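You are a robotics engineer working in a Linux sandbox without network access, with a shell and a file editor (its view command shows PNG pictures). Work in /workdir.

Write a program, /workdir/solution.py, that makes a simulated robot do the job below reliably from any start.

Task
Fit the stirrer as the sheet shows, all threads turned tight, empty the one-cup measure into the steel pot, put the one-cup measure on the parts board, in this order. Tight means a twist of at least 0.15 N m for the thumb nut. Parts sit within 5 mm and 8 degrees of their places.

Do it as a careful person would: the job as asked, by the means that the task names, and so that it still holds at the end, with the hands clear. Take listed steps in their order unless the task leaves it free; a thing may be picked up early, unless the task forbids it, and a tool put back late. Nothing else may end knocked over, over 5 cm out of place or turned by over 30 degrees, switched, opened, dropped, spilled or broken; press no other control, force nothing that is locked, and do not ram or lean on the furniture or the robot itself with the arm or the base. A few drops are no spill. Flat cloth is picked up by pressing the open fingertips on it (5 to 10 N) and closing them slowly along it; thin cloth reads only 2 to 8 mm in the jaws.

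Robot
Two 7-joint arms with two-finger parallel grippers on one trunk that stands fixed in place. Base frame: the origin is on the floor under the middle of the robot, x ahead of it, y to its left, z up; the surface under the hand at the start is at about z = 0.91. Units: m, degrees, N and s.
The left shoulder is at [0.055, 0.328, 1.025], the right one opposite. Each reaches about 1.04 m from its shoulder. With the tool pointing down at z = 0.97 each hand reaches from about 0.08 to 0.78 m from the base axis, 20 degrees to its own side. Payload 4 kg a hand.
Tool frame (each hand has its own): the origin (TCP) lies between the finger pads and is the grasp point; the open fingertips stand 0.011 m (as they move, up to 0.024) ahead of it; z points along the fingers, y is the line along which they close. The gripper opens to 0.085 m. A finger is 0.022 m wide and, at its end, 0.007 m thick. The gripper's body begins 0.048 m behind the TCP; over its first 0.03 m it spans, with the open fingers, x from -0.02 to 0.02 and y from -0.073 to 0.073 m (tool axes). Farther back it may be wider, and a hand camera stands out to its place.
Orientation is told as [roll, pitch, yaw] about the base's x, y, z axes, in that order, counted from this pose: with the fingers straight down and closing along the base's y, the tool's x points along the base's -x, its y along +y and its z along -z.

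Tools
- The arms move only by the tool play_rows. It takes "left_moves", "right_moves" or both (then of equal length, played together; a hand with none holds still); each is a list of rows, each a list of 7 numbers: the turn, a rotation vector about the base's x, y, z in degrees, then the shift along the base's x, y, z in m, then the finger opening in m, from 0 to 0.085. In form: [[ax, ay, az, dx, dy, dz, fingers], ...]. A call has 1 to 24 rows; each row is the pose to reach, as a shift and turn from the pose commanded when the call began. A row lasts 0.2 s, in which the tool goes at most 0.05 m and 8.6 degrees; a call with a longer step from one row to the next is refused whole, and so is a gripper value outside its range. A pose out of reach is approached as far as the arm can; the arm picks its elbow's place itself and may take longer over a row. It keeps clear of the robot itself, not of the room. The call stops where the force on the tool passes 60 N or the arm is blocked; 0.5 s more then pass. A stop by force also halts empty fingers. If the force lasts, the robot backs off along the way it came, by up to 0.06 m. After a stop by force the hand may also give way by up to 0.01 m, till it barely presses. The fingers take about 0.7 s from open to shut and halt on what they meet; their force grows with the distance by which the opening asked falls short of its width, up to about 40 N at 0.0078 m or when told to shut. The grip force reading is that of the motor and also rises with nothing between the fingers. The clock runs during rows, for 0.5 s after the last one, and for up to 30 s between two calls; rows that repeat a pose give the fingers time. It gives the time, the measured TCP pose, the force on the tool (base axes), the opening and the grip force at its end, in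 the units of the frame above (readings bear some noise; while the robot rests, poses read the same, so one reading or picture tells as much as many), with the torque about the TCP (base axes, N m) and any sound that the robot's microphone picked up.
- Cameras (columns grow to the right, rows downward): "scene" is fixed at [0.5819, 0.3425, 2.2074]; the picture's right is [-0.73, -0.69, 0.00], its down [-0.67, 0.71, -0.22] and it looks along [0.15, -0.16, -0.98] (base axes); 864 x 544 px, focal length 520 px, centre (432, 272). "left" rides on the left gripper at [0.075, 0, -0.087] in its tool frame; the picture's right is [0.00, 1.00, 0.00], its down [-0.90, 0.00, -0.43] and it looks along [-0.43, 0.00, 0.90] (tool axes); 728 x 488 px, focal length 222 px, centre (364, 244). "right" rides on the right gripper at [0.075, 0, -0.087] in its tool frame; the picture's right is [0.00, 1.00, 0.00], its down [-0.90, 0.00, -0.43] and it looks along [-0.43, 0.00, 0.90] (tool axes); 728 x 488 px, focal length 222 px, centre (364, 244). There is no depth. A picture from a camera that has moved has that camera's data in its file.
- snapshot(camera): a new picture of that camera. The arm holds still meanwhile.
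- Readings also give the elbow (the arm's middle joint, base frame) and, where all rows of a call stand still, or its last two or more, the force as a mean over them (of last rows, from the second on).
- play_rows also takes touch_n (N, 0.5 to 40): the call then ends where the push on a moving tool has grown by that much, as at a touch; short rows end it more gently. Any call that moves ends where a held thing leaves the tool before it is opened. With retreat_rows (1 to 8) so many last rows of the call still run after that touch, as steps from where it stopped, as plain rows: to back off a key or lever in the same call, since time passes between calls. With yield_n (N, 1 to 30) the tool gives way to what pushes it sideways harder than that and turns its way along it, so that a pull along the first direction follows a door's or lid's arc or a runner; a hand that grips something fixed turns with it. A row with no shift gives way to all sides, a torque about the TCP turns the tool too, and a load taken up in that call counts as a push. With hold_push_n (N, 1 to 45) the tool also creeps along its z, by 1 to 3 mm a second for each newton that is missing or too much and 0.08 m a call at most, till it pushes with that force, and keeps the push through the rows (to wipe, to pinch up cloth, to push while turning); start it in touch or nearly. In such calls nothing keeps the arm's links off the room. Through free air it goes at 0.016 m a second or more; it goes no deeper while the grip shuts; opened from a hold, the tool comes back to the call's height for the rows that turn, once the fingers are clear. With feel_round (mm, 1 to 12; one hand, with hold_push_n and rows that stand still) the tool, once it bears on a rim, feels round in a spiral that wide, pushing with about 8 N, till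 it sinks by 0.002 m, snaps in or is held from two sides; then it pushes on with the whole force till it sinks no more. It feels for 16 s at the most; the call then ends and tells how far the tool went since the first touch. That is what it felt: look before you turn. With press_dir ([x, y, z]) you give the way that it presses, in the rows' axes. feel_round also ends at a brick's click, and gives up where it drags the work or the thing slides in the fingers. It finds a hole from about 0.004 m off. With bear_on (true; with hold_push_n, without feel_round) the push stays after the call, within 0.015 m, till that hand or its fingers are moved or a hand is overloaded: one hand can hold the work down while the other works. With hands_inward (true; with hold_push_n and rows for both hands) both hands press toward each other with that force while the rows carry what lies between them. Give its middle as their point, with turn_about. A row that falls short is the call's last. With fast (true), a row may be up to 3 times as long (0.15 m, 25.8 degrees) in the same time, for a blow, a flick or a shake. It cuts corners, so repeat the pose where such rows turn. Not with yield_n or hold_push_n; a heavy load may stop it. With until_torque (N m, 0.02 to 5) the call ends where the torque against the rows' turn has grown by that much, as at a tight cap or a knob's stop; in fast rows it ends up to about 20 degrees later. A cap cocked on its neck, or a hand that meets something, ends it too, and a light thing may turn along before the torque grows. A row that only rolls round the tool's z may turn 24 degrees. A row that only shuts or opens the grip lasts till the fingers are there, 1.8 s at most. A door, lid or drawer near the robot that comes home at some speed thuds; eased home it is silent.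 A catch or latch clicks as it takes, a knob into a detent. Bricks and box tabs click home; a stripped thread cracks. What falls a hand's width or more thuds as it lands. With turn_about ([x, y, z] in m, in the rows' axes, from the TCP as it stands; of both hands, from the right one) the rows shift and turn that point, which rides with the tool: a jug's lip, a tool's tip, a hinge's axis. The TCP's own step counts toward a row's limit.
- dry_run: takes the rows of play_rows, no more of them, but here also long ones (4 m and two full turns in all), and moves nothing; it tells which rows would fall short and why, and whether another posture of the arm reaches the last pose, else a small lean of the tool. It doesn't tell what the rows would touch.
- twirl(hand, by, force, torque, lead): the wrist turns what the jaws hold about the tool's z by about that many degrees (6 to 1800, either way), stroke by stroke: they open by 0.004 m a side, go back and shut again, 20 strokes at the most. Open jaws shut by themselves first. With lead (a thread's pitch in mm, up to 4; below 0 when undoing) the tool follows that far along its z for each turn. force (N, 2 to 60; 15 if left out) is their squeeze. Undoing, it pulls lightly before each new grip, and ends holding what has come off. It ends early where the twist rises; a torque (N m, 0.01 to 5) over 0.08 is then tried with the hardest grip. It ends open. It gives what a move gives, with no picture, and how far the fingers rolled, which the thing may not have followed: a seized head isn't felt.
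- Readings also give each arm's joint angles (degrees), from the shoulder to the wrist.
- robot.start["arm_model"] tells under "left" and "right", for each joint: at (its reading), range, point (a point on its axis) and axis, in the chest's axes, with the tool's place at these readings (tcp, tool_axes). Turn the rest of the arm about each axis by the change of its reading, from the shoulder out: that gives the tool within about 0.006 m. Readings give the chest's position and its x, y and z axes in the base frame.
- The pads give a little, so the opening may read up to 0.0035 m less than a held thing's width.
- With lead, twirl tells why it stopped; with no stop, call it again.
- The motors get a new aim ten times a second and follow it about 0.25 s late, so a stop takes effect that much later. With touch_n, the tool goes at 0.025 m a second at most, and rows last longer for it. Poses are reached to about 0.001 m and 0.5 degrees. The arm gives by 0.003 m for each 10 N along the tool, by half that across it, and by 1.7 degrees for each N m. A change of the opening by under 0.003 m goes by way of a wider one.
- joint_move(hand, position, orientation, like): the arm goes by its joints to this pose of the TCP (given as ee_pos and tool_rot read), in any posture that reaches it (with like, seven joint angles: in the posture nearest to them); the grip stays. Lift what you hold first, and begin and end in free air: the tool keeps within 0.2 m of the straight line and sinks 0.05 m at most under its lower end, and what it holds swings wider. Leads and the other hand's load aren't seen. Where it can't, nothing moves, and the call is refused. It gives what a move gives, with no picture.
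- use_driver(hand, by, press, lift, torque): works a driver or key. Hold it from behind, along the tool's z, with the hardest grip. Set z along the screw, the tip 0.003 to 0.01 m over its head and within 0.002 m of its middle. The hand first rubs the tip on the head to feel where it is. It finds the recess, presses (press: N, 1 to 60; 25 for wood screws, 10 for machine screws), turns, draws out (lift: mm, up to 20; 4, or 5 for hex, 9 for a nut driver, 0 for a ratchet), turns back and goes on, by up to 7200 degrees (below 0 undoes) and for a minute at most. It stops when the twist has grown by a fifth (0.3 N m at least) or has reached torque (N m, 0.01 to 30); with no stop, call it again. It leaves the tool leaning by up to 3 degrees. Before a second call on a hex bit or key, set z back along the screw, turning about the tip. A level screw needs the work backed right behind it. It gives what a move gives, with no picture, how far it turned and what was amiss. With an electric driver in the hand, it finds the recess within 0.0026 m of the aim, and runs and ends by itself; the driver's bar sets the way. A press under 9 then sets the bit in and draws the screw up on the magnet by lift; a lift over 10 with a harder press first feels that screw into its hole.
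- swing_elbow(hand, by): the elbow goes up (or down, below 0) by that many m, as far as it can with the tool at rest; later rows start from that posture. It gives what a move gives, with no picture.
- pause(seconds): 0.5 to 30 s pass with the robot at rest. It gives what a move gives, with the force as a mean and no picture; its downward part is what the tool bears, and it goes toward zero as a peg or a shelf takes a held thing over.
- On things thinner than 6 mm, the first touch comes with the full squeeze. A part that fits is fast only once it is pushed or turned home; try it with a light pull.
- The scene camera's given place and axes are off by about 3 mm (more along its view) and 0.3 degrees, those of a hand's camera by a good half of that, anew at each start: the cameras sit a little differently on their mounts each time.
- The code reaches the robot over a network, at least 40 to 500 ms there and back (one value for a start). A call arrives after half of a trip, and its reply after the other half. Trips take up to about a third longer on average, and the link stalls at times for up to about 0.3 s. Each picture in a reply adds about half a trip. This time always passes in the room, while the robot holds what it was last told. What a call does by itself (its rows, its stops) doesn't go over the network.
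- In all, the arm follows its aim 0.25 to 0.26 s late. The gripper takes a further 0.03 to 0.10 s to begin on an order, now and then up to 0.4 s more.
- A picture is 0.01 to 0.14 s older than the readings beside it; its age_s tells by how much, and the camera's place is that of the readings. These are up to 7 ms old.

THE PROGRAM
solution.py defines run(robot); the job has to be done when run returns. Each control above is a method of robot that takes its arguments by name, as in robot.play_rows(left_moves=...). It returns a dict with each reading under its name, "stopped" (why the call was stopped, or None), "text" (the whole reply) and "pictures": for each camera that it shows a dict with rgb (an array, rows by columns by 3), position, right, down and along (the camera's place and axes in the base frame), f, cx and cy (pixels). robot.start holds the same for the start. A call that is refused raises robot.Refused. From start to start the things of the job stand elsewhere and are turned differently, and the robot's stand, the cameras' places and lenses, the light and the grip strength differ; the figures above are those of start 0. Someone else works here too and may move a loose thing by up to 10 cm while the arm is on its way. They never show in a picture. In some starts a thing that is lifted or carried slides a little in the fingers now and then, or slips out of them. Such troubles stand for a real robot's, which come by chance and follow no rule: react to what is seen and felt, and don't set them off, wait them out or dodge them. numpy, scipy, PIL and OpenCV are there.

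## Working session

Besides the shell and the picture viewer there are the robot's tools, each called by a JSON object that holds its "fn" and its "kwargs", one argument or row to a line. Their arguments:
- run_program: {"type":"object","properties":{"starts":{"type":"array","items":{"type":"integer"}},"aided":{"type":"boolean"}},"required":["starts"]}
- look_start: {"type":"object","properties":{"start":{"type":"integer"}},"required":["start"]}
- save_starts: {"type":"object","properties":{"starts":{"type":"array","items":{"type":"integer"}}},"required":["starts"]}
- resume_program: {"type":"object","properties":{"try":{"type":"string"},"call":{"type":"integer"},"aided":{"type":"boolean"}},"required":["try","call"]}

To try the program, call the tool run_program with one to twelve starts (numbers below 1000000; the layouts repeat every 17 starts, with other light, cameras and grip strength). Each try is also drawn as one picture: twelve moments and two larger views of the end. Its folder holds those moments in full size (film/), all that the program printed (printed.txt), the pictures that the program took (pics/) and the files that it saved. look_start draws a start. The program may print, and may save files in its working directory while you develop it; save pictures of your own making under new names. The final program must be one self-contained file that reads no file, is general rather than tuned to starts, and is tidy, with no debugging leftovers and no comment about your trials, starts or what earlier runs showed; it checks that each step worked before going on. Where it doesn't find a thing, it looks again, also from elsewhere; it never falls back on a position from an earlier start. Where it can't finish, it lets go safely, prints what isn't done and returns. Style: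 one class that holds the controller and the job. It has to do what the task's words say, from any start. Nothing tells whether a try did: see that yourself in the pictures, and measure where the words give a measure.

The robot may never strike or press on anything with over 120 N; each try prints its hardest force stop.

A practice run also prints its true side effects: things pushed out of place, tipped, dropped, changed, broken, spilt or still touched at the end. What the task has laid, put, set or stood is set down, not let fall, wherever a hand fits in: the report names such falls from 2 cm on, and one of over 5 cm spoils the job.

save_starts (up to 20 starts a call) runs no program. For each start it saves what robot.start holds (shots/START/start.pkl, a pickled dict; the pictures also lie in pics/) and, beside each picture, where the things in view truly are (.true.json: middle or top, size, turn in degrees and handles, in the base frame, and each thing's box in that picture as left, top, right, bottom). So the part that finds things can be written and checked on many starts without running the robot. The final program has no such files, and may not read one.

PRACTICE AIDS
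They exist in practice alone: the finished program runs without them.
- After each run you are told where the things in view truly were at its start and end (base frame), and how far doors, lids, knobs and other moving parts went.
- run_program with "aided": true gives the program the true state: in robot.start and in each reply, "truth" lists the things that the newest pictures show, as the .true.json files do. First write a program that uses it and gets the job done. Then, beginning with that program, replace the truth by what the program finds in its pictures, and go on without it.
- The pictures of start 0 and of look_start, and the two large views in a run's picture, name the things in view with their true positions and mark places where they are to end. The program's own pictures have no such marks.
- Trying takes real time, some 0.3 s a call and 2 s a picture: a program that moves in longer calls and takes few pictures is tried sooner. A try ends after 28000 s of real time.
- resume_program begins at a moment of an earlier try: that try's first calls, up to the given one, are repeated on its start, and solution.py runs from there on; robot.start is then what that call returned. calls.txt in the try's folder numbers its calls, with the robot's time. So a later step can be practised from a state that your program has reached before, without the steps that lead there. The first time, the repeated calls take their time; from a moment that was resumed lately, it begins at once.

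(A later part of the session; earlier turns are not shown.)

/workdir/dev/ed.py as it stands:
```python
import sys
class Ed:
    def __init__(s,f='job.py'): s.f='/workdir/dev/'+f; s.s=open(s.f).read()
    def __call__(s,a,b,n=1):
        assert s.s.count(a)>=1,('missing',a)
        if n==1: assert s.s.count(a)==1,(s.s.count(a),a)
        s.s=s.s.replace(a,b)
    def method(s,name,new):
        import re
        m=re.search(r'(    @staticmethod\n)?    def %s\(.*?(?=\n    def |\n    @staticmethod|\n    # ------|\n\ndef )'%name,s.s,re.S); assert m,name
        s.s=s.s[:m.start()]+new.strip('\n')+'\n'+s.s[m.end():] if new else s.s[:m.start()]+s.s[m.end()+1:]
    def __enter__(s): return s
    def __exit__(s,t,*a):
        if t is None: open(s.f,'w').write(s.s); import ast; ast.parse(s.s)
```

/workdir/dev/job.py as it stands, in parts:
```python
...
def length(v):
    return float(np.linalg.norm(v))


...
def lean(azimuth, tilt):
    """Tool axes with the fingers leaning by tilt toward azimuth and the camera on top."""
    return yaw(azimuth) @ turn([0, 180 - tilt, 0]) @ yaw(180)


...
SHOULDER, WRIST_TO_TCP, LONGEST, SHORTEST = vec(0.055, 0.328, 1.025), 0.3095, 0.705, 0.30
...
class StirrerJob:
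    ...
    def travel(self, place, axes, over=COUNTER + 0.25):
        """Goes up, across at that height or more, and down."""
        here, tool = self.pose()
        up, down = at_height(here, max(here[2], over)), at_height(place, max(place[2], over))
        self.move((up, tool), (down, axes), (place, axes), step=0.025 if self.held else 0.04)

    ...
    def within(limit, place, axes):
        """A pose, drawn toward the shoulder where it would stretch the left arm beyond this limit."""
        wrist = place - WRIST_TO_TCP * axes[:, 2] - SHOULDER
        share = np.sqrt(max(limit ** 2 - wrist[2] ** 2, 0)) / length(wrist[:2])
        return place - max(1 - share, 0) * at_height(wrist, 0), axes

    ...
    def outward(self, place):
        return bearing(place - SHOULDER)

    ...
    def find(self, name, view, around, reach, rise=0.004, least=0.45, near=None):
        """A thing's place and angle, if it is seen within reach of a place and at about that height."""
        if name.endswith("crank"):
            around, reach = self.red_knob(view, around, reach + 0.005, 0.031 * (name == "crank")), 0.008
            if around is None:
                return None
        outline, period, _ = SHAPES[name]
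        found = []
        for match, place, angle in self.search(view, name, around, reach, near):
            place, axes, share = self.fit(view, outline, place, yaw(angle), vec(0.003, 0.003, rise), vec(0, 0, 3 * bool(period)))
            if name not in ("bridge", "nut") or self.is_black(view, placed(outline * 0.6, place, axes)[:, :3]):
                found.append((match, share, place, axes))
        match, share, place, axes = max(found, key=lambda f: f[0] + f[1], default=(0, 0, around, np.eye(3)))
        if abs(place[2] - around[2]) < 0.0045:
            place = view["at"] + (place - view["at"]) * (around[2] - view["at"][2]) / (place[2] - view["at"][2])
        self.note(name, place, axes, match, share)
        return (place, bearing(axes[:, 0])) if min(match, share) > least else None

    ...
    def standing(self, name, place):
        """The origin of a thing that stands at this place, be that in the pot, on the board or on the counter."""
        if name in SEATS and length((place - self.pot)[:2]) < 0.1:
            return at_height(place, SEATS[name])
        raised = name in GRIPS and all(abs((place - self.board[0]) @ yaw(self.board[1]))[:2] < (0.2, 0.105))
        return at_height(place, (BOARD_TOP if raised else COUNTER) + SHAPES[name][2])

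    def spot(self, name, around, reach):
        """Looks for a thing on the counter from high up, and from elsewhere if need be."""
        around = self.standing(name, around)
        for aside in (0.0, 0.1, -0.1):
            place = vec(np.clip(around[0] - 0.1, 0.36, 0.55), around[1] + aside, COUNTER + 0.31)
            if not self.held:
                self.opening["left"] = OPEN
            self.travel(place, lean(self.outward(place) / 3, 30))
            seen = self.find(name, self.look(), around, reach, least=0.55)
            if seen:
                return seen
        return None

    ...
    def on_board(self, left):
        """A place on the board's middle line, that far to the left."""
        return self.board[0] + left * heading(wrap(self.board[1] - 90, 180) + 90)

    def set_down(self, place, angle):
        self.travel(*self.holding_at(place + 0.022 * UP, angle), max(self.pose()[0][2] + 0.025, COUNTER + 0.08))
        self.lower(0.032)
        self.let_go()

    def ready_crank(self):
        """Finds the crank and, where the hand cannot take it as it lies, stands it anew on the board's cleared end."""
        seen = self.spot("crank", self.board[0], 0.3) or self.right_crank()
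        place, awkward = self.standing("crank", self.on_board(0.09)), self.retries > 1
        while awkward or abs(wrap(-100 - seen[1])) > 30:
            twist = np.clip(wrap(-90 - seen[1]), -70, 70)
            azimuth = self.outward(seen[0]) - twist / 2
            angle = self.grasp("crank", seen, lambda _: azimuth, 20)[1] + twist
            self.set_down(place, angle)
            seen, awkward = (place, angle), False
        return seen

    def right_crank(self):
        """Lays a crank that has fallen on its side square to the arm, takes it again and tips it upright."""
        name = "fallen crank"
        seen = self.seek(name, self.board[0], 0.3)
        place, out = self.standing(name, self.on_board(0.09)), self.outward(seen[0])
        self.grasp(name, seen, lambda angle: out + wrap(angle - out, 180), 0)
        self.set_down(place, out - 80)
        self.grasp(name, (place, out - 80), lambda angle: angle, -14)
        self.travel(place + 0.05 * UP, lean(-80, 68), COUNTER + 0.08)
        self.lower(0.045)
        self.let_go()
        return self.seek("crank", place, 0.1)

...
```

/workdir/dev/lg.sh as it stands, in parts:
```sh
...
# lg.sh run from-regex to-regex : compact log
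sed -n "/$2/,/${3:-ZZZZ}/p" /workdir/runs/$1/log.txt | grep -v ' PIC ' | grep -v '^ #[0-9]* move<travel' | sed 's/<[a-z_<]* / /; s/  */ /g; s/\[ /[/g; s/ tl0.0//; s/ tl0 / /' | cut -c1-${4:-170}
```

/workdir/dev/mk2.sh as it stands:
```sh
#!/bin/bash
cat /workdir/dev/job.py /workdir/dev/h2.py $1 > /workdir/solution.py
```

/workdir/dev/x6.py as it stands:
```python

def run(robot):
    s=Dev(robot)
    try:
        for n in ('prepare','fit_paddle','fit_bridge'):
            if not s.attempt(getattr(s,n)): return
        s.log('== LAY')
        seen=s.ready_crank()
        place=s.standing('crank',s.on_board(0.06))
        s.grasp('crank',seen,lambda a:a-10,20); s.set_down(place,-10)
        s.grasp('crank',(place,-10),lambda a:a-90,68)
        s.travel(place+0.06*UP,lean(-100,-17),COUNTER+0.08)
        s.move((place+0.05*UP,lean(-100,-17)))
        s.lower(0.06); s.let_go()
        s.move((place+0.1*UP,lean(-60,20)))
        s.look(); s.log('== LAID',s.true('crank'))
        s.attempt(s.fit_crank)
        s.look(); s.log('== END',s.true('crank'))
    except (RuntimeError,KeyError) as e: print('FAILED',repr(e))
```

```bash
cd /workdir/runs; for r in 041_start204 041_start205 041_start206 041_start207 041_start208 041_start210 041_start211 041_start212; do echo $r; grep  "^   > \(thermometer\|held thermometer\)" $r/log.txt | sed 's/\[ */[/g; s/  */ /g' | cut -c1-125 | sed -n 2,5p; done; grep -B3 -A8 "> nut.* 0.9[34][0-9]*[1-9]* *\]" 0*/log.txt | grep "> nut" | grep -v "0.934 *\]" | cut -c1-150
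```

```text
041_start204
 > thermometer [0.4764 -0.305 1.0349] y0.0 tl0.0 sc0.74 sh0.94 TRUE [0.474 -0.3 ] y-93 tl2 z0.917-1.043
 > thermometer [0.4755 -0.3015 1.041 ] y0.0 tl0.0 sc0.96 sh1.00 TRUE [0.474 -0.3 ] y-93 tl2 z0.917-1.043
 > thermometer [0.4754 -0.3013 1.041 ] y0.0 tl0.0 sc0.93 sh0.92 TRUE [0.474 -0.3 ] y-93 tl2 z0.917-1.043
 > held thermometer [0.5581 -0.05 1.1965] y55.1 tl0.1 sc0.00 sh0.97 TRUE [0.556 -0.051] y-40 tl2 z1.071-1.196
041_start205
 > thermometer [0.4982 -0.2329 1.0347] y0.0 tl0.0 sc0.58 sh0.94 TRUE [0.495 -0.228] y-90 tl2 z0.917-1.043
 > thermometer [0.4963 -0.2293 1.041 ] y0.0 tl0.0 sc0.93 sh1.00 TRUE [0.495 -0.228] y-90 tl2 z0.917-1.043
 > thermometer [0.4962 -0.2293 1.041 ] y0.0 tl0.0 sc0.90 sh0.96 TRUE [0.495 -0.228] y-90 tl2 z0.917-1.043
 > held thermometer [0.5585 -0.05 1.1922] y54.9 tl0.2 sc0.00 sh0.79 TRUE [0.557 -0.051] y-35 tl2 z1.071-1.196
041_start206
 > thermometer [0.529 -0.3334 1.041 ] y0.0 tl0.0 sc0.69 sh0.83 TRUE [0.528 -0.332] y-91 tl2 z0.917-1.043
 > thermometer [0.5292 -0.3326 1.041 ] y0.0 tl0.0 sc0.79 sh0.94 TRUE [0.528 -0.332] y-91 tl2 z0.917-1.043
 > thermometer [0.5294 -0.3325 1.041 ] y0.0 tl0.0 sc0.87 sh0.79 TRUE [0.528 -0.332] y-91 tl2 z0.917-1.043
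 > held thermometer [0.5594 -0.049 1.1945] y55.1 tl0.5 sc0.00 sh0.68 TRUE [0.557 -0.05 ] y-35 tl2 z1.073-1.199
041_start207
 > thermometer [0.4936 -0.3164 1.041 ] y0.0 tl0.0 sc0.64 sh0.85 TRUE [0.492 -0.315] y-88 tl2 z0.917-1.043
 > thermometer [0.4937 -0.3165 1.041 ] y0.0 tl0.0 sc0.84 sh0.98 TRUE [0.492 -0.315] y-88 tl2 z0.917-1.043
 > thermometer [0.4934 -0.3165 1.041 ] y0.0 tl0.0 sc0.84 sh0.75 TRUE [0.492 -0.315] y-88 tl2 z0.917-1.043
 > held thermometer [0.5577 -0.0502 1.1927] y55.0 tl0.4 sc0.00 sh0.74 TRUE [0.556 -0.05 ] y-34 tl2 z1.071-1.197
041_start208
 > thermometer [0.4041 -0.2826 1.0357] y0.0 tl0.0 sc0.78 sh0.94 TRUE [0.401 -0.279] y-87 tl2 z0.917-1.043
 > thermometer [0.403 -0.28 1.041] y0.0 tl0.0 sc0.93 sh1.00 TRUE [0.401 -0.279] y-87 tl2 z0.917-1.043
 > thermometer [0.4027 -0.28 1.041 ] y0.0 tl0.0 sc0.93 sh0.90 TRUE [0.401 -0.279] y-87 tl2 z0.917-1.043
 > held thermometer [0.5587 -0.05 1.1922] y54.7 tl0.2 sc0.00 sh0.68 TRUE [0.557 -0.05 ] y-32 tl2 z1.070-1.196
041_start210
 > thermometer [0.458 -0.2666 1.0346] y0.0 tl0.0 sc0.68 sh0.98 TRUE [0.454 -0.262] y-87 tl2 z0.917-1.043
 > thermometer [0.4564 -0.263 1.041 ] y0.0 tl0.0 sc0.93 sh1.00 TRUE [0.454 -0.262] y-87 tl2 z0.917-1.043
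 > thermometer [0.4564 -0.2631 1.041 ] y0.0 tl0.0 sc0.92 sh0.85 TRUE [0.454 -0.262] y-87 tl2 z0.917-1.043
 > held thermometer [0.5574 -0.051 1.1957] y54.7 tl0.3 sc0.00 sh0.92 TRUE [0.555 -0.051] y-33 tl2 z1.070-1.196
041_start211
 > thermometer [0.3759 -0.2131 1.036 ] y0.0 tl0.0 sc0.72 sh0.96 TRUE [0.374 -0.209] y-90 tl2 z0.917-1.043
 > thermometer [0.3755 -0.2106 1.041 ] y0.0 tl0.0 sc0.92 sh0.96 TRUE [0.374 -0.209] y-90 tl2 z0.917-1.043
 > thermometer [0.3755 -0.2103 1.041 ] y0.0 tl0.0 sc0.92 sh0.92 TRUE [0.374 -0.209] y-90 tl2 z0.917-1.043
 > held thermometer [0.5567 -0.0512 1.1918] y54.9 tl0.3 sc0.00 sh0.71 TRUE [0.555 -0.051] y-36 tl2 z1.070-1.196
041_start212
 > thermometer [0.431 -0.4058 1.0339] y0.0 tl0.0 sc0.72 sh0.98 TRUE [0.428 -0.401] y-89 tl2 z0.917-1.043
 > thermometer [0.4295 -0.402 1.041 ] y0.0 tl0.0 sc0.93 sh1.00 TRUE [0.428 -0.401] y-89 tl2 z0.917-1.043
 > thermometer [0.4302 -0.4018 1.041 ] y0.0 tl0.0 sc0.94 sh0.81 TRUE [0.428 -0.401] y-89 tl2 z0.917-1.043
 > held thermometer [0.5569 -0.0504 1.1921] y54.9 tl0.3 sc0.00 sh0.74 TRUE [0.556 -0.051] y-33 tl2 z1.070-1.196
035_start122/log.txt:   > nut [ 0.4838 -0.2421  0.9399] y0.0 tl0.0 sc0.83 sh1.00 TRUE [ 0.484 -0.244] y-88 tl0 z0.918-0.934
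035_start122/log.txt:   > nut [ 0.4838 -0.242   0.9399] y0.0 tl0.0 sc0.92 sh0.97 TRUE [ 0.484 -0.244] y-88 tl0 z0.918-0.934
```

```bash
cd /workdir/dev; python - <<'EOF'
from ed import *
with Ed() as rep:
    rep('''        if abs(place[2] - around[2]) < 0.0045:
''','''        if name not in ("bridge", "thermometer") or abs(place[2] - around[2]) < 0.0045:
''')
    rep('''"""A thing's place and angle, if it is seen within reach of a place and at about that height."""''',
        '''"""A thing's place and angle, if it is seen within reach of a place.

        It is taken to stand at that height, unless it is one that can be lodged higher or lower and clearly is."""''')
EOF
./mk2.sh x6.py
```

```text
(no output)
```

{"fn": "run_program", "kwargs": {
  "starts": [219],
  "aided": true
}}

```text
start 219: the program ran to its end; ended at 280 s after 124 calls; force stops 0; side effects: none; picture: runs/044_start219/film.png
truly, at the start (base frame, m): stirring paddle middle [0.562, -0.033, 0.992], turned -43.0 degrees; stirrer bridge middle [0.638, -0.228, 0.934], turned -88.0 degrees; crank arm middle [0.514, -0.173, 0.94], turned -80.0 degrees; milk thermometer middle [0.542, -0.326, 0.98], turned -88.0 degrees; thumb nut middle [0.534, -0.254, 0.926], turned -88.0 degrees; one-cup measure middle [0.552, 0.246, 0.936], turned -134.0 degrees; steel pot middle [0.861, 0.066, 1.0], turned -64.0 degrees; parts board top [0.566, -0.158, 0.918], turned -88.0 degrees; parts board middle [0.566, -0.158, 0.939], turned -88.0 degrees; kitchen scale tare button middle [0.724, 0.38, 0.929], slid to -0.0 (shut 0.0, open 0.002); cooker oven dial middle [0.44, 0.63, 0.833], turned to 0.0 degrees (shut 0.0, open 260.0)
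truly, at the end (base frame, m): stirring paddle middle [0.821, 0.15, 1.007], turned -62.0 degrees; stirrer bridge middle [0.822, 0.15, 1.046], turned 27.0 degrees; crank arm middle [0.546, -0.079, 0.93], turned -10.0 degrees; milk thermometer middle [0.542, -0.326, 0.98], turned -88.0 degrees; thumb nut middle [0.534, -0.254, 0.926], turned -88.0 degrees; one-cup measure middle [0.552, 0.246, 0.936], turned -134.0 degrees; steel pot middle [0.861, 0.066, 1.0], turned -64.0 degrees; parts board top [0.566, -0.158, 0.918], turned -88.0 degrees; parts board middle [0.566, -0.158, 0.939], turned -88.0 degrees; orange bottle cap middle [0.843, -0.727, 1.085], turned 178.0 degrees
truly, parts that move: kitchen scale tare button slides from 0 (shut) to 2 (open) mm: -0 at the start, -0 to -0 on the way, -0 at the end; cooker oven dial turns from 0 (shut) to 260 (open) degrees: 0 at the start, 0 to 0 on the way, 0 at the end; dial turns from 0 (shut) to 355 (open) degrees: 0 at the start, 0 to 0 on the way, 0 at the end
Trouble: the left hand did not get where it should (out of reach).
Trouble: the left hand did not get where it should (out of reach).
Trouble: the left hand did not get where it should (out of reach).
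Trouble: the left hand did not get where it should (out of reach).
```

```bash
cd /workdir/dev; sed -n '/== LAY/,$p' /workdir/runs/044_start219/log.txt | sed 's/  */ /g; s/\[ /[/g; s/<[a-z_<]* / /; s/ F \[.*\] T [-0-9.]*//' | cut -c1-150 | grep -v PIC| tail -n +14 | head -110
```

```text
 > crank [0.4898 -0.1408 0.926 ] y-81.4 tl0.0 sc0.87 sh0.88 TRUE [0.4902 -0.1425] y-82 tl0 z0.918-0.962
 #66 move t154 [0.4909 -0.1374 0.9636] az-91.4 tl19.9 w 0.0453
 #67 fingers t155 [0.4907 -0.1381 0.9635] az-91.5 tl19.9 w 0.0229
 #68 move t159 [0.5612 -0.0967 0.9853] az-20.1 tl19.9 w 0.0229
 #69 lower t164 [0.5627 -0.0968 0.9636] az-20.0 tl19.9 w 0.0229
 #70 lower t166 [0.5623 -0.097 0.9636] az-20.1 tl19.9 w 0.0229 stopped in row 3 TOUCH
 #71 fingers t167 [0.5623 -0.097 0.9635] az-20.1 tl19.9 w 0.045
 #72 move t169 [0.5634 -0.0965 1.0131] az-20.1 tl19.9 w 0.045
 #73 move t173 [0.5631 -0.0923 1.0701] az-100.0 tl60.1 w 0.045
 > crank [0.5633 -0.0987 0.926 ] y-11.0 tl0.0 sc0.86 sh0.79 TRUE [0.5664 -0.0979] y-10 tl0 z0.918-0.962
 #75 move t175 [0.5644 -0.0922 1.059 ] az-100.8 tl60.0 w 0.045
 #76 grasp t180 [0.565 -0.0909 0.9605] az-100.8 tl60.0 w 0.045
 > crank [0.5658 -0.0979 0.926 ] y-6.6 tl0.0 sc0.62 sh0.63 TRUE [0.5664 -0.0979] y-10 tl0 z0.918-0.962
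 #78 move t181 [0.5667 -0.0924 0.961 ] az-101.3 tl60.0 w 0.045
 #79 fingers t182 [0.567 -0.0924 0.9611] az-101.4 tl60.0 w 0.0237
 #80 move t186 [0.5639 -0.0973 0.9893] az-100.2 tl8.1 w 0.0237 left hand out of reach, approached as far as the arm can: row 15 (row 15: joint 4 at it
 #81 move t193 [0.5635 -0.0975 0.9805] az-100.4 tl12.2 w 0.0237 left hand out of reach, approached as far as the arm can: row 2 (row 2: joint 4, 6 at 
 #82 lower t198 [0.5643 -0.0975 0.9564] az-100.4 tl11.9 w 0.0237
 #83 lower t201 [0.5643 -0.0973 0.9506] az-100.4 tl11.9 w 0.0237 stopped in row 10 TOUCH
 #84 fingers t202 [0.5643 -0.0975 0.9511] az-100.4 tl11.9 w 0.0446
 #85 move t204 [0.5511 -0.0836 1.0019] az-100.4 tl11.9 w 0.0446
 #86 move t207 [0.5641 -0.0998 1.0248] az-60.0 tl20.0 w 0.0446
== LAID TRUE [0.5684 -0.0829] y-10 tl87 z0.915-0.946
== fit_crank from call 87
 #88 move t212 [0.8177 0.1494 1.1033] az-13.3 tl39.6 w 0.0851
 > shaft [0.8204 0.1504 1.062 ] y0.0 tl0.0 sc0.80 sh0.85 TRUE [0.821 0.15 ] y-62 tl0 z0.933-1.081
 > hex [0.8204 0.1504 1.062 ] y-60.4 tl0.0 sc0.00 sh0.00 TRUE [0.821 0.15 ] y-62 tl0 z0.933-1.081
 #90 move t216 [0.4661 -0.1582 1.2184] az-16.3 tl30.3 w 0.0851
 > crank [0.5614 -0.0992 0.926 ] y-2.2 tl0.0 sc0.45 sh0.53 TRUE [0.5684 -0.0829] y-10 tl87 z0.915-0.946
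 #92 move t219 [0.4669 -0.0579 1.2205] az-14.5 tl30.0 w 0.0851
 > crank [0.5703 -0.0804 0.926 ] y-11.1 tl0.0 sc0.39 sh0.55 TRUE [0.5684 -0.0829] y-10 tl87 z0.915-0.946
 #94 move t222 [0.4681 -0.2247 1.2225] az-17.8 tl30.2 w 0.0851 left hand out of reach, approached as far as the arm can: row 7 (row 7: joint 4 at its 
!! fit_crank RuntimeError('the left hand did not get where it should (out of reach)')
 truth:
 #95 fingers t223 [0.4682 -0.2242 1.2219] az-17.7 tl30.1 w 0.0851
 #96 move t225 [0.4494 -0.1895 1.2596] az-17.7 tl30.1 w 0.0851
== fit_crank from call 96
 #97 move t230 [0.8195 0.1515 1.1012] az-13.0 tl40.1 w 0.0851
 > shaft [0.8204 0.1505 1.062 ] y0.0 tl0.0 sc0.78 sh0.79 TRUE [0.821 0.15 ] y-62 tl0 z0.933-1.081
 > hex [0.8204 0.1505 1.062 ] y-64.5 tl0.0 sc0.00 sh0.00 TRUE [0.821 0.15 ] y-62 tl0 z0.933-1.081
 #99 move t234 [0.4651 -0.1604 1.2192] az-16.9 tl30.0 w 0.0851
 > crank [0.5613 -0.0994 0.926 ] y-2.3 tl0.0 sc0.44 sh0.47 TRUE [0.5684 -0.0829] y-10 tl87 z0.915-0.946
 #101 move t237 [0.4662 -0.0594 1.2248] az-14.4 tl29.8 w 0.0851
 > crank [0.5704 -0.0812 0.926 ] y-12.0 tl0.0 sc0.40 sh0.48 TRUE [0.5684 -0.0829] y-10 tl87 z0.915-0.946
 #103 move t240 [0.4659 -0.2299 1.2174] az-17.5 tl30.5 w 0.0851 left hand out of reach, approached as far as the arm can: row 7 (row 7: joint 4 at its
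!! fit_crank RuntimeError('the left hand did not get where it should (out of reach)')
 truth:
 #104 fingers t241 [0.4659 -0.2298 1.2171] az-17.5 tl30.4 w 0.0851
 #105 move t243 [0.4514 -0.1989 1.2556] az-17.5 tl30.4 w 0.0851
== fit_crank from call 105
 #106 move t248 [0.8189 0.1538 1.1038] az-13.4 tl39.7 w 0.0851
 > shaft [0.8204 0.1503 1.062 ] y0.0 tl0.0 sc0.84 sh0.88 TRUE [0.821 0.15 ] y-62 tl0 z0.933-1.081
 > hex [0.8204 0.1503 1.062 ] y-60.5 tl0.0 sc0.00 sh0.00 TRUE [0.821 0.15 ] y-62 tl0 z0.933-1.081
 #108 move t253 [0.4656 -0.1626 1.2192] az-16.6 tl30.2 w 0.0851
 > crank [0.5612 -0.0997 0.926 ] y-2.5 tl0.0 sc0.44 sh0.48 TRUE [0.5684 -0.0829] y-10 tl87 z0.915-0.946
 #110 move t255 [0.4665 -0.057 1.2194] az-14.1 tl30.0 w 0.0851
 > crank [0.5712 -0.0805 0.926 ] y-11.1 tl0.0 sc0.40 sh0.43 TRUE [0.5684 -0.0829] y-10 tl87 z0.915-0.946
 #112 move t259 [0.4642 -0.2308 1.2184] az-18.0 tl30.2 w 0.0851 left hand out of reach, approached as far as the arm can: row 8 (row 8: joint 4 at its
!! fit_crank RuntimeError('the left hand did not get where it should (out of reach)')
 truth:
 #113 fingers t260 [0.4643 -0.2308 1.2183] az-18.0 tl30.2 w 0.0851
 #114 move t262 [0.4497 -0.2001 1.2566] az-17.9 tl30.2 w 0.0851
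== fit_crank from call 114
 #115 move t266 [0.8196 0.1489 1.1011] az-13.3 tl40.0 w 0.0851
 > shaft [0.8208 0.1504 1.062 ] y0.0 tl0.0 sc0.77 sh0.85 TRUE [0.821 0.15 ] y-62 tl0 z0.933-1.081
 > hex [0.8208 0.1504 1.062 ] y-61.4 tl0.0 sc0.00 sh0.00 TRUE [0.821 0.15 ] y-62 tl0 z0.933-1.081
 #117 move t271 [0.4678 -0.1568 1.221 ] az-16.6 tl30.0 w 0.0851
 > crank [0.5614 -0.0991 0.926 ] y-2.5 tl0.0 sc0.42 sh0.50 TRUE [0.5684 -0.0829] y-10 tl87 z0.915-0.946
 #119 move t274 [0.4652 -0.0566 1.2201] az-14.4 tl29.9 w 0.0851
 > crank [0.5711 -0.0807 0.926 ] y-12.2 tl0.0 sc0.35 sh0.50 TRUE [0.5684 -0.0829] y-10 tl87 z0.915-0.946
 #121 move t277 [0.4651 -0.2309 1.218 ] az-17.8 tl30.4 w 0.0851 left hand out of reach, approached as far as the arm can: row 8 (row 8: joint 4 at its
!! fit_crank RuntimeError('the left hand did not get where it should (out of reach)')
 truth:
 #122 fingers t278 [0.4651 -0.2306 1.2184] az-17.7 tl30.4 w 0.0851
 #123 move t280 [0.4498 -0.1995 1.2589] az-17.8 tl30.5 w 0.0851
== END TRUE [0.5684 -0.0829] y-10 tl87 z0.915-0.946
```

```bash
cd /workdir/dev; python - <<'EOF'
from ed import *
with Ed() as rep:
    rep('''            self.travel(place, lean(self.outward(place) / 3, 30))
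''','''            self.travel(*self.within(LONGEST + 0.01, place, lean(self.outward(place) / 3, 30)))
''')
    rep('''    def set_down(self, place, angle):''','''    def clearing(self, name):
        """Where a thing stands on the board's cleared end, in easy reach of the left arm."""
        return self.standing(name, self.on_board(np.clip(length((self.board[0] - SHOULDER)[:2]) - 0.53, 0.06, 0.14)))

    def set_down(self, place, angle):''')
    rep('''self.standing("crank", self.on_board(0.09)), self.retries > 1''','''self.clearing("crank"), self.retries > 1''')
    rep('''        place, out = self.standing(name, self.on_board(0.09)), self.outward(seen[0])
''','''        place, out = self.clearing(name), self.outward(seen[0])
''')
EOF
sed -i "s/place=s.standing('crank',s.on_board(0.06))/place=s.standing('crank',s.on_board(0.1))/" x6.py
./mk2.sh x6.py
```

```text
(no output)
```

{"fn": "run_program", "kwargs": {
  "starts": [220,215],
  "aided": true
}}

```text
start 220: the program ran to its end; ended at 407 s after 173 calls; force stops 0; side effects: none; picture: runs/045_start220/film.png
truly, at the start (base frame, m): stirring paddle middle [0.553, 0.043, 0.992], turned -45.0 degrees; stirrer bridge middle [0.625, -0.153, 0.934], turned -90.0 degrees; crank arm middle [0.503, -0.095, 0.94], turned -82.0 degrees; milk thermometer middle [0.527, -0.248, 0.98], turned -90.0 degrees; thumb nut middle [0.52, -0.177, 0.926], turned -90.0 degrees; one-cup measure middle [0.555, 0.357, 0.936], turned -129.0 degrees; steel pot middle [0.861, 0.166, 1.0], turned -64.0 degrees; parts board top [0.554, -0.082, 0.918], turned -90.0 degrees; parts board middle [0.554, -0.082, 0.939], turned -90.0 degrees; kitchen scale tare button middle [0.724, 0.48, 0.929], slid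 to -0.0 (shut 0.0, open 0.002)
truly, at the end (base frame, m): stirrer bridge middle [0.819, 0.249, 1.046], turned 27.0 degrees; crank arm middle [0.831, 0.226, 1.08], turned -62.0 degrees; milk thermometer middle [0.527, -0.248, 0.98], turned -90.0 degrees; thumb nut middle [0.52, -0.177, 0.926], turned -90.0 degrees; one-cup measure middle [0.555, 0.357, 0.936], turned -129.0 degrees; steel pot middle [0.861, 0.166, 1.0], turned -64.0 degrees; parts board top [0.554, -0.082, 0.918], turned -90.0 degrees; open sugar bag middle [1.005, 0.12, 0.979], turned -82.0 degrees; short whisk middle [0.92, 0.028, 0.937], turned 2.0 degrees; short wooden spoon middle [0.81, 0.412, 0.918], turned 0.0 degrees; milk bottle cap middle [0.899, -0.098, 1.158], turned -90.0 degrees; glass milk bottle middle [0.899, -0.098, 1.036], turned -90.0 degrees; dial middle [0.995, 0.45, 0.958], turned to 0.0 degrees (shut 0.0, open 355.0); purple dye cap middle [1.152, 0.207, 0.979], turned -80.0 degrees; kitchen timer middle [0.995, 0.45, 0.927], turned -90.0 degrees; kitchen scale tare button middle [0.724, 0.48, 0.929], slid to -0.0 (shut 0.0, open 0.002)
truly, parts that move: kitchen scale tare button slides from 0 (shut) to 2 (open) mm: -0 at the start, -0 to -0 on the way, -0 at the end; dial turns from 0 (shut) to 355 (open) degrees: 0 at the start, 0 to 0 on the way, 0 at the end; second left drawer unit drawer slides from 0 (shut) to 475 (open) mm: 0 at the start, 0 to 0 on the way, 0 at the end
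Trouble: the fallen crank is not where it was.

start 215: the program ran to its end; ended at 433 s after 213 calls; force stops 0; side effects: none; picture: runs/045_start215/film.png
truly, at the start (base frame, m): stirring paddle middle [0.524, 0.161, 0.992], turned -43.0 degrees; stirrer bridge middle [0.6, -0.034, 0.934], turned -88.0 degrees; crank arm middle [0.476, 0.022, 0.94], turned -80.0 degrees; milk thermometer middle [0.504, -0.131, 0.98], turned -88.0 degrees; thumb nut middle [0.495, -0.06, 0.926], turned -88.0 degrees; one-cup measure middle [0.524, 0.437, 0.936], turned 112.0 degrees; steel pot middle [0.811, 0.216, 1.0], turned -64.0 degrees; parts board top [0.528, 0.036, 0.918], turned -88.0 degrees; parts board middle [0.528, 0.036, 0.939], turned -88.0 degrees; top left drawer unit drawer middle [0.622, 0.372, 0.779], slid to 0.0 (shut 0.0, open 0.475); glass measuring jug middle [0.757, -0.173, 0.968], turned -78.0 degrees; black pot trivet middle [0.77, 0.3, 0.919], turned -90.0 degrees
truly, at the end (base frame, m): stirring paddle middle [0.77, 0.299, 1.007], turned -63.0 degrees; stirrer bridge middle [0.77, 0.299, 1.046], turned 27.0 degrees; crank arm middle [0.507, 0.11, 0.93], turned -17.0 degrees; milk thermometer middle [0.504, -0.131, 0.98], turned -88.0 degrees; thumb nut middle [0.495, -0.06, 0.926], turned -88.0 degrees; one-cup measure middle [0.524, 0.437, 0.936], turned 112.0 degrees; steel pot middle [0.811, 0.216, 1.0], turned -64.0 degrees; parts board top [0.528, 0.036, 0.918], turned -88.0 degrees; parts board middle [0.528, 0.036, 0.939], turned -88.0 degrees; short whisk middle [0.87, 0.078, 0.937], turned 2.0 degrees; black pot trivet middle [0.77, 0.3, 0.919], turned -90.0 degrees; glass milk bottle middle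 [0.849, -0.048, 1.036], turned -90.0 degrees; glass measuring jug middle [0.757, -0.173, 0.968], turned -78.0 degrees; milk bottle cap middle [0.849, -0.048, 1.158], turned -90.0 degrees; lid middle [0.753, -0.835, 1.141], turned -152.0 degrees; orange bottle cap middle [0.793, -0.577, 1.085], turned 178.0 degrees
truly, parts that move: top left drawer unit drawer slides from 0 (shut) to 475 (open) mm: 0 at the start, 0 to 0 on the way, 0 at the end; dial turns from 0 (shut) to 355 (open) degrees: 0 at the start, 0 to 0 on the way, 0 at the end; kitchen scale tare button slides from 0 (shut) to 2 (open) mm: -0 at the start, -0 to -0 on the way, -0 at the end
Trouble: the fallen crank is not where it was.
Trouble: the fallen crank is not where it was.
Trouble: the fallen crank is not where it was.
Trouble: the fallen crank does not stay in its place.
```

```bash
cd /workdir/dev; for r in 220 215; do sed -n '/== LAID/,$p' /workdir/runs/045_start$r/log.txt | sed 's/  */ /g; s/\[ /[/g; s/<[a-z_<]* / /; s/ F \[.*\] T [-0-9.]*//; s/ tl0.0 sc/ sc/' | cut -c1-130 | grep -v PIC|  grep -v '^ #[0-9]* move t[0-9]* .*w 0.0[0-9]*$' | head -56; done
```

```text
== LAID TRUE [0.5564 0.0341] y-10 tl87 z0.915-0.946
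== fit_crank from call 79
 > shaft [0.8184 0.2486 1.062 ] y0.0 sc0.68 sh0.90 TRUE [0.819 0.249] y-62 tl0 z0.933-1.081
 > hex [0.8184 0.2486 1.062 ] y-61.0 sc0.00 sh0.00 TRUE [0.819 0.249] y-62 tl0 z0.933-1.081
 > crank [0.5482 0.014 0.926 ] y-44.2 sc0.41 sh0.53 TRUE [0.5564 0.0341] y-10 tl87 z0.915-0.946
 > crank [0.5482 0.0213 0.926 ] y-42.7 sc0.43 sh0.52 TRUE [0.5564 0.0341] y-10 tl87 z0.915-0.946
 > crank [0.5469 0.0053 0.926 ] y-110.4 sc0.54 sh0.64 TRUE [0.5564 0.0341] y-10 tl87 z0.915-0.946
 > fallen crank [0.554 0.026 0.93 ] y-97.8 sc0.64 sh0.86 TRUE [0.5564 0.0341] y-10 tl87 z0.915-0.946
 > fallen crank [0.5624 0.0244 0.93 ] y-94.1 sc0.59 sh0.33 TRUE [0.5564 0.0341] y-10 tl87 z0.915-0.946
!! fit_crank RuntimeError('the fallen crank is not where it was')
 truth:
 #92 fingers t228 [0.5516 0.0189 1.0708] az-97.6 tl0.1 w 0.0846
== fit_crank from call 93
 > shaft [0.8182 0.2489 1.062 ] y0.0 sc0.69 sh0.96 TRUE [0.819 0.249] y-62 tl0 z0.933-1.081
 > hex [0.8182 0.2489 1.062 ] y-62.7 sc0.00 sh0.00 TRUE [0.819 0.249] y-62 tl0 z0.933-1.081
 > crank [0.5477 0.0137 0.926 ] y-45.5 sc0.38 sh0.55 TRUE [0.5564 0.0341] y-10 tl87 z0.915-0.946
 > crank [0.5484 0.0216 0.926 ] y-35.1 sc0.41 sh0.47 TRUE [0.5564 0.0341] y-10 tl87 z0.915-0.946
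 > crank [0.5476 0.0048 0.926 ] y-109.7 sc0.47 sh0.53 TRUE [0.5564 0.0341] y-10 tl87 z0.915-0.946
 > fallen crank [0.5536 0.0257 0.93 ] y-102.5 sc0.66 sh0.93 TRUE [0.5564 0.0341] y-10 tl87 z0.915-0.946
 > fallen crank [0.5541 0.0261 0.93 ] y-98.6 sc0.54 sh0.76 TRUE [0.5564 0.0341] y-10 tl87 z0.915-0.946
 #107 grasp t262 [0.5533 0.0194 0.9481] az-99.0 tl0.0 w 0.0446
 > fallen crank [0.5534 0.025 0.93 ] y-98.1 sc0.53 sh0.38 TRUE [0.5564 0.0341] y-10 tl87 z0.915-0.946
 #110 fingers t265 [0.5524 0.0177 0.9481] az-98.5 tl0.0 w 0.0237
 #112 lower t273 [0.549 0.0251 0.948 ] az-111.4 tl0.2 w 0.0237 stopped in row 24 TOUCH
 #113 fingers t274 [0.549 0.0251 0.948 ] az-111.4 tl0.2 w 0.0452
 > fallen crank [0.5574 0.0297 0.93 ] y-112.4 sc0.59 sh0.50 TRUE [0.5557 0.0408] y-24 tl87 z0.915-0.946
 #118 grasp t286 [0.5539 0.022 0.9477] az-112.6 tl14.0 w 0.0452
 > fallen crank [0.5499 0.031 0.93 ] y-103.2 sc0.41 sh0.36 TRUE [0.5557 0.0408] y-24 tl87 z0.915-0.946
 #121 fingers t289 [0.5475 0.0204 0.9468] az-112.2 tl14.0 w 0.0238
 #123 lower t298 [0.5525 0.0329 0.9656] az-80.2 tl67.8 w 0.0236 stopped in row 17 TOUCH
 #124 fingers t300 [0.5525 0.0329 0.9656] az-80.2 tl67.8 w 0.0451
 > crank [0.5545 0.0176 0.926 ] y4.2 sc0.87 sh0.83 TRUE [0.5556 0.0186] y4 tl0 z0.918-0.962
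 > crank [0.5545 0.0179 0.926 ] y3.8 sc0.87 sh0.98 TRUE [0.5556 0.0186] y4 tl0 z0.918-0.962
 #131 grasp t317 [0.5501 0.0159 0.9645] az3.0 tl20.1 w 0.0454
 > crank [0.5538 0.018 0.926 ] y3.7 sc0.86 sh0.91 TRUE [0.5556 0.0186] y4 tl0 z0.918-0.962
 #134 fingers t320 [0.5519 0.0184 0.9644] az3.0 tl19.6 w 0.0237
 #136 lower t330 [0.5519 0.0339 0.9645] az-66.6 tl19.6 w 0.0237 stopped in row 24 TOUCH
 #137 fingers t331 [0.5519 0.034 0.9645] az-66.6 tl19.6 w 0.0448
 > crank [0.5524 0.0308 0.926 ] y-65.2 sc0.89 sh0.98 TRUE [0.5532 0.0313] y-66 tl0 z0.918-0.962
 #142 grasp t343 [0.5488 0.0304 0.9623] az-18.8 tl20.0 w 0.0448
 > crank [0.5525 0.0312 0.926 ] y-66.0 sc0.60 sh0.71 TRUE [0.5532 0.0313] y-66 tl0 z0.918-0.962
 #145 fingers t346 [0.5502 0.0319 0.9635] az-18.8 tl20.0 w 0.023
 #147 lower t355 [0.551 0.0341 0.9635] az-42.5 tl20.2 w 0.023 stopped in row 24 TOUCH
 #148 fingers t356 [0.5511 0.0341 0.9635] az-42.5 tl20.2 w 0.045
 > crank [0.5525 0.0319 0.926 ] y-89.6 sc0.81 sh1.00 TRUE [0.5534 0.0323] y-89 tl0 z0.918-0.962
 #153 grasp t369 [0.5456 0.0322 0.9611] az0.5 tl50.1 w 0.045
 > crank [0.5526 0.0322 0.926 ] y-89.1 sc0.62 sh0.73 TRUE [0.5534 0.0323] y-89 tl0 z0.918-0.962
 #156 fingers t372 [0.5465 0.0325 0.9606] az0.5 tl50.1 w 0.0224
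 > held crank [0.84 0.2085 1.1176] y-62.6 tl1.7 sc0.00 sh0.55 TRUE [0.8413 0.2098] y-63 tl0 z1.109-1.154
 > pot [0.8187 0.2495 1.046 ] y0.0 sc0.00 sh0.72 TRUE [0.8196 0.2509] y-64 tl0 z0.928-1.072
 #162 settle t385 [0.8331 0.206 1.1266] az26.5 tl49.8 w 0.0224
 #163 settle t387 [0.8353 0.207 1.1279] az26.5 tl49.8 w 0.0224
 #164 settle t388 [0.8342 0.2061 1.1267] az26.5 tl49.8 w 0.0224
 #165 lower t391 [0.8336 0.2063 1.1209] az26.5 tl49.8 w 0.0224 stopped in row 10 TOUCH
 #168 settle t396 [0.8349 0.2059 1.1278] az26.5 tl49.8 w 0.0224
 #169 lower t401 [0.8345 0.2056 1.1041] az26.5 tl49.8 w 0.0224
== LAID TRUE [0.5275 0.1518] y-8 tl87 z0.915-0.946
== fit_crank from call 83
 > shaft [0.7706 0.299 1.062 ] y0.0 sc0.75 sh0.90 TRUE [0.77 0.299] y-63 tl0 z0.933-1.081
 > hex [0.7706 0.299 1.062 ] y-58.3 sc0.00 sh0.00 TRUE [0.77 0.299] y-63 tl0 z0.933-1.081
 > crank [0.5213 0.1321 0.926 ] y-46.3 sc0.38 sh0.52 TRUE [0.5275 0.1518] y-8 tl87 z0.915-0.946
 > crank [0.5222 0.1407 0.926 ] y-32.2 sc0.42 sh0.38 TRUE [0.5275 0.1518] y-8 tl87 z0.915-0.946
 > crank [0.5206 0.1236 0.926 ] y-109.9 sc0.47 sh0.62 TRUE [0.5275 0.1518] y-8 tl87 z0.915-0.946
 > fallen crank [0.5271 0.1443 0.93 ] y-93.6 sc0.68 sh0.88 TRUE [0.5275 0.1518] y-8 tl87 z0.915-0.946
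 > fallen crank [0.5257 0.1538 0.93 ] y78.8 sc0.42 sh0.55 TRUE [0.5275 0.1518] y-8 tl87 z0.915-0.946
!! fit_crank RuntimeError('the fallen crank is not where it was')
 truth:
 #96 fingers t216 [0.5253 0.136 1.0698] az-93.6 tl0.4 w 0.0848
== fit_crank from call 97
 > shaft [0.7706 0.299 1.062 ] y0.0 sc0.84 sh0.81 TRUE [0.77 0.299] y-63 tl0 z0.933-1.081
 > hex [0.7706 0.299 1.062 ] y-61.3 sc0.00 sh0.00 TRUE [0.77 0.299] y-63 tl0 z0.933-1.081
 > crank [0.5214 0.1324 0.926 ] y-48.6 sc0.37 sh0.47 TRUE [0.5275 0.1518] y-8 tl87 z0.915-0.946
 > crank [0.5221 0.1403 0.926 ] y-38.5 sc0.42 sh0.55 TRUE [0.5275 0.1518] y-8 tl87 z0.915-0.946
 > crank [0.5205 0.1231 0.926 ] y-109.8 sc0.48 sh0.66 TRUE [0.5275 0.1518] y-8 tl87 z0.915-0.946
 > fallen crank [0.527 0.1442 0.93 ] y-94.7 sc0.69 sh0.98 TRUE [0.5275 0.1518] y-8 tl87 z0.915-0.946
 > fallen crank [0.535 0.1424 0.93 ] y-94.1 sc0.54 sh0.48 TRUE [0.5275 0.1518] y-8 tl87 z0.915-0.946
 #111 grasp t247 [0.5346 0.135 0.9459] az-94.1 tl0.5 w 0.0447
 > fallen crank [0.5272 0.143 0.93 ] y-99.9 sc0.40 sh0.36 TRUE [0.5275 0.1518] y-8 tl87 z0.915-0.946
 > fallen crank [0.5323 0.1424 0.93 ] y-99.4 sc0.54 sh0.48 TRUE [0.5275 0.1518] y-8 tl87 z0.915-0.946
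 #116 grasp t256 [0.5313 0.135 0.9472] az-99.5 tl0.5 w 0.0447
 > fallen crank [0.5267 0.1425 0.93 ] y-95.4 sc0.50 sh0.40 TRUE [0.5275 0.1518] y-8 tl87 z0.915-0.946
 #119 fingers t259 [0.526 0.1356 0.9477] az-99.5 tl0.4 w 0.0237
 #121 lower t266 [0.5242 0.0876 0.9476] az-105.2 tl0.3 w 0.0237
 #122 lower t267 [0.5242 0.0875 0.9476] az-105.2 tl0.4 w 0.0237 stopped in row 3 TOUCH
 #123 fingers t268 [0.5242 0.0876 0.9476] az-105.2 tl0.4 w 0.0448
 > fallen crank [0.5277 0.0942 0.93 ] y-120.4 sc0.55 sh0.55 TRUE [0.5281 0.1039] y-13 tl87 z0.915-0.946
 #128 grasp t280 [0.523 0.0851 0.9471] az-120.3 tl13.9 w 0.0449
 > fallen crank [0.5264 0.0872 0.93 ] y-126.0 sc0.38 sh0.31 TRUE [0.5281 0.1039] y-13 tl87 z0.915-0.946
 > fallen crank [0.5251 0.0905 0.93 ] y75.8 sc0.54 sh0.43 TRUE [0.5281 0.1039] y-13 tl87 z0.915-0.946
!! fit_crank RuntimeError('the fallen crank is not where it was')
 truth:
 #132 fingers t284 [0.5235 0.0851 1.07 ] az-120.3 tl13.9 w 0.0601
== fit_crank from call 133
 > shaft [0.7704 0.2988 1.062 ] y0.0 sc0.69 sh0.90 TRUE [0.77 0.299] y-63 tl0 z0.933-1.081
 > hex [0.7704 0.2988 1.062 ] y-61.8 sc0.00 sh0.00 TRUE [0.77 0.299] y-63 tl0 z0.933-1.081
 > crank [0.5209 0.0876 0.926 ] y-44.1 sc0.41 sh0.48 TRUE [0.5281 0.1039] y-13 tl87 z0.915-0.946
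 > crank [0.5213 0.0948 0.926 ] y-7.2 sc0.37 sh0.55 TRUE [0.5281 0.1039] y-13 tl87 z0.915-0.946
 > crank [0.52 0.0792 0.926 ] y-114.0 sc0.47 sh0.53 TRUE [0.5281 0.1039] y-13 tl87 z0.915-0.946
 > fallen crank [0.5268 0.0965 0.93 ] y-103.2 sc0.69 sh0.90 TRUE [0.5281 0.1039] y-13 tl87 z0.915-0.946
 > fallen crank [0.5345 0.0939 0.93 ] y-98.1 sc0.58 sh0.55 TRUE [0.5281 0.1039] y-13 tl87 z0.915-0.946
 #148 grasp t316 [0.5342 0.0873 0.9469] az-97.9 tl0.0 w 0.0451
 > fallen crank [0.5287 0.0845 0.93 ] y-108.1 sc0.44 sh0.33 TRUE [0.5281 0.1039] y-13 tl87 z0.915-0.946
 > fallen crank [0.5336 0.0935 0.93 ] y-101.4 sc0.58 sh0.45 TRUE [0.5281 0.1039] y-13 tl87 z0.915-0.946
 #153 grasp t326 [0.5323 0.0864 0.9459] az-101.5 tl0.1 w 0.0449
 > fallen crank [0.5263 0.0948 0.93 ] y-99.1 sc0.40 sh0.33 TRUE [0.5281 0.1039] y-13 tl87 z0.915-0.946
 > fallen crank [0.531 0.0907 0.93 ] y-108.1 sc0.58 sh0.55 TRUE [0.5281 0.1039] y-13 tl87 z0.915-0.946
 #158 grasp t335 [0.5294 0.0841 0.9472] az-108.0 tl0.3 w 0.0452
 > fallen crank [0.5263 0.0945 0.93 ] y-101.5 sc0.49 sh0.38 TRUE [0.5281 0.1039] y-13 tl87 z0.915-0.946
 #161 fingers t337 [0.5239 0.0878 0.9486] az-108.0 tl0.2 w 0.0236
 #163 lower t344 [0.5236 0.0878 0.9486] az-112.7 tl0.1 w 0.0236 stopped in row 24 TOUCH
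 #164 fingers t346 [0.5236 0.0878 0.9486] az-112.7 tl0.1 w 0.0449
 > fallen crank [0.531 0.0927 0.93 ] y-108.3 sc0.56 sh0.50 TRUE [0.5287 0.1034] y-17 tl87 z0.915-0.946
```

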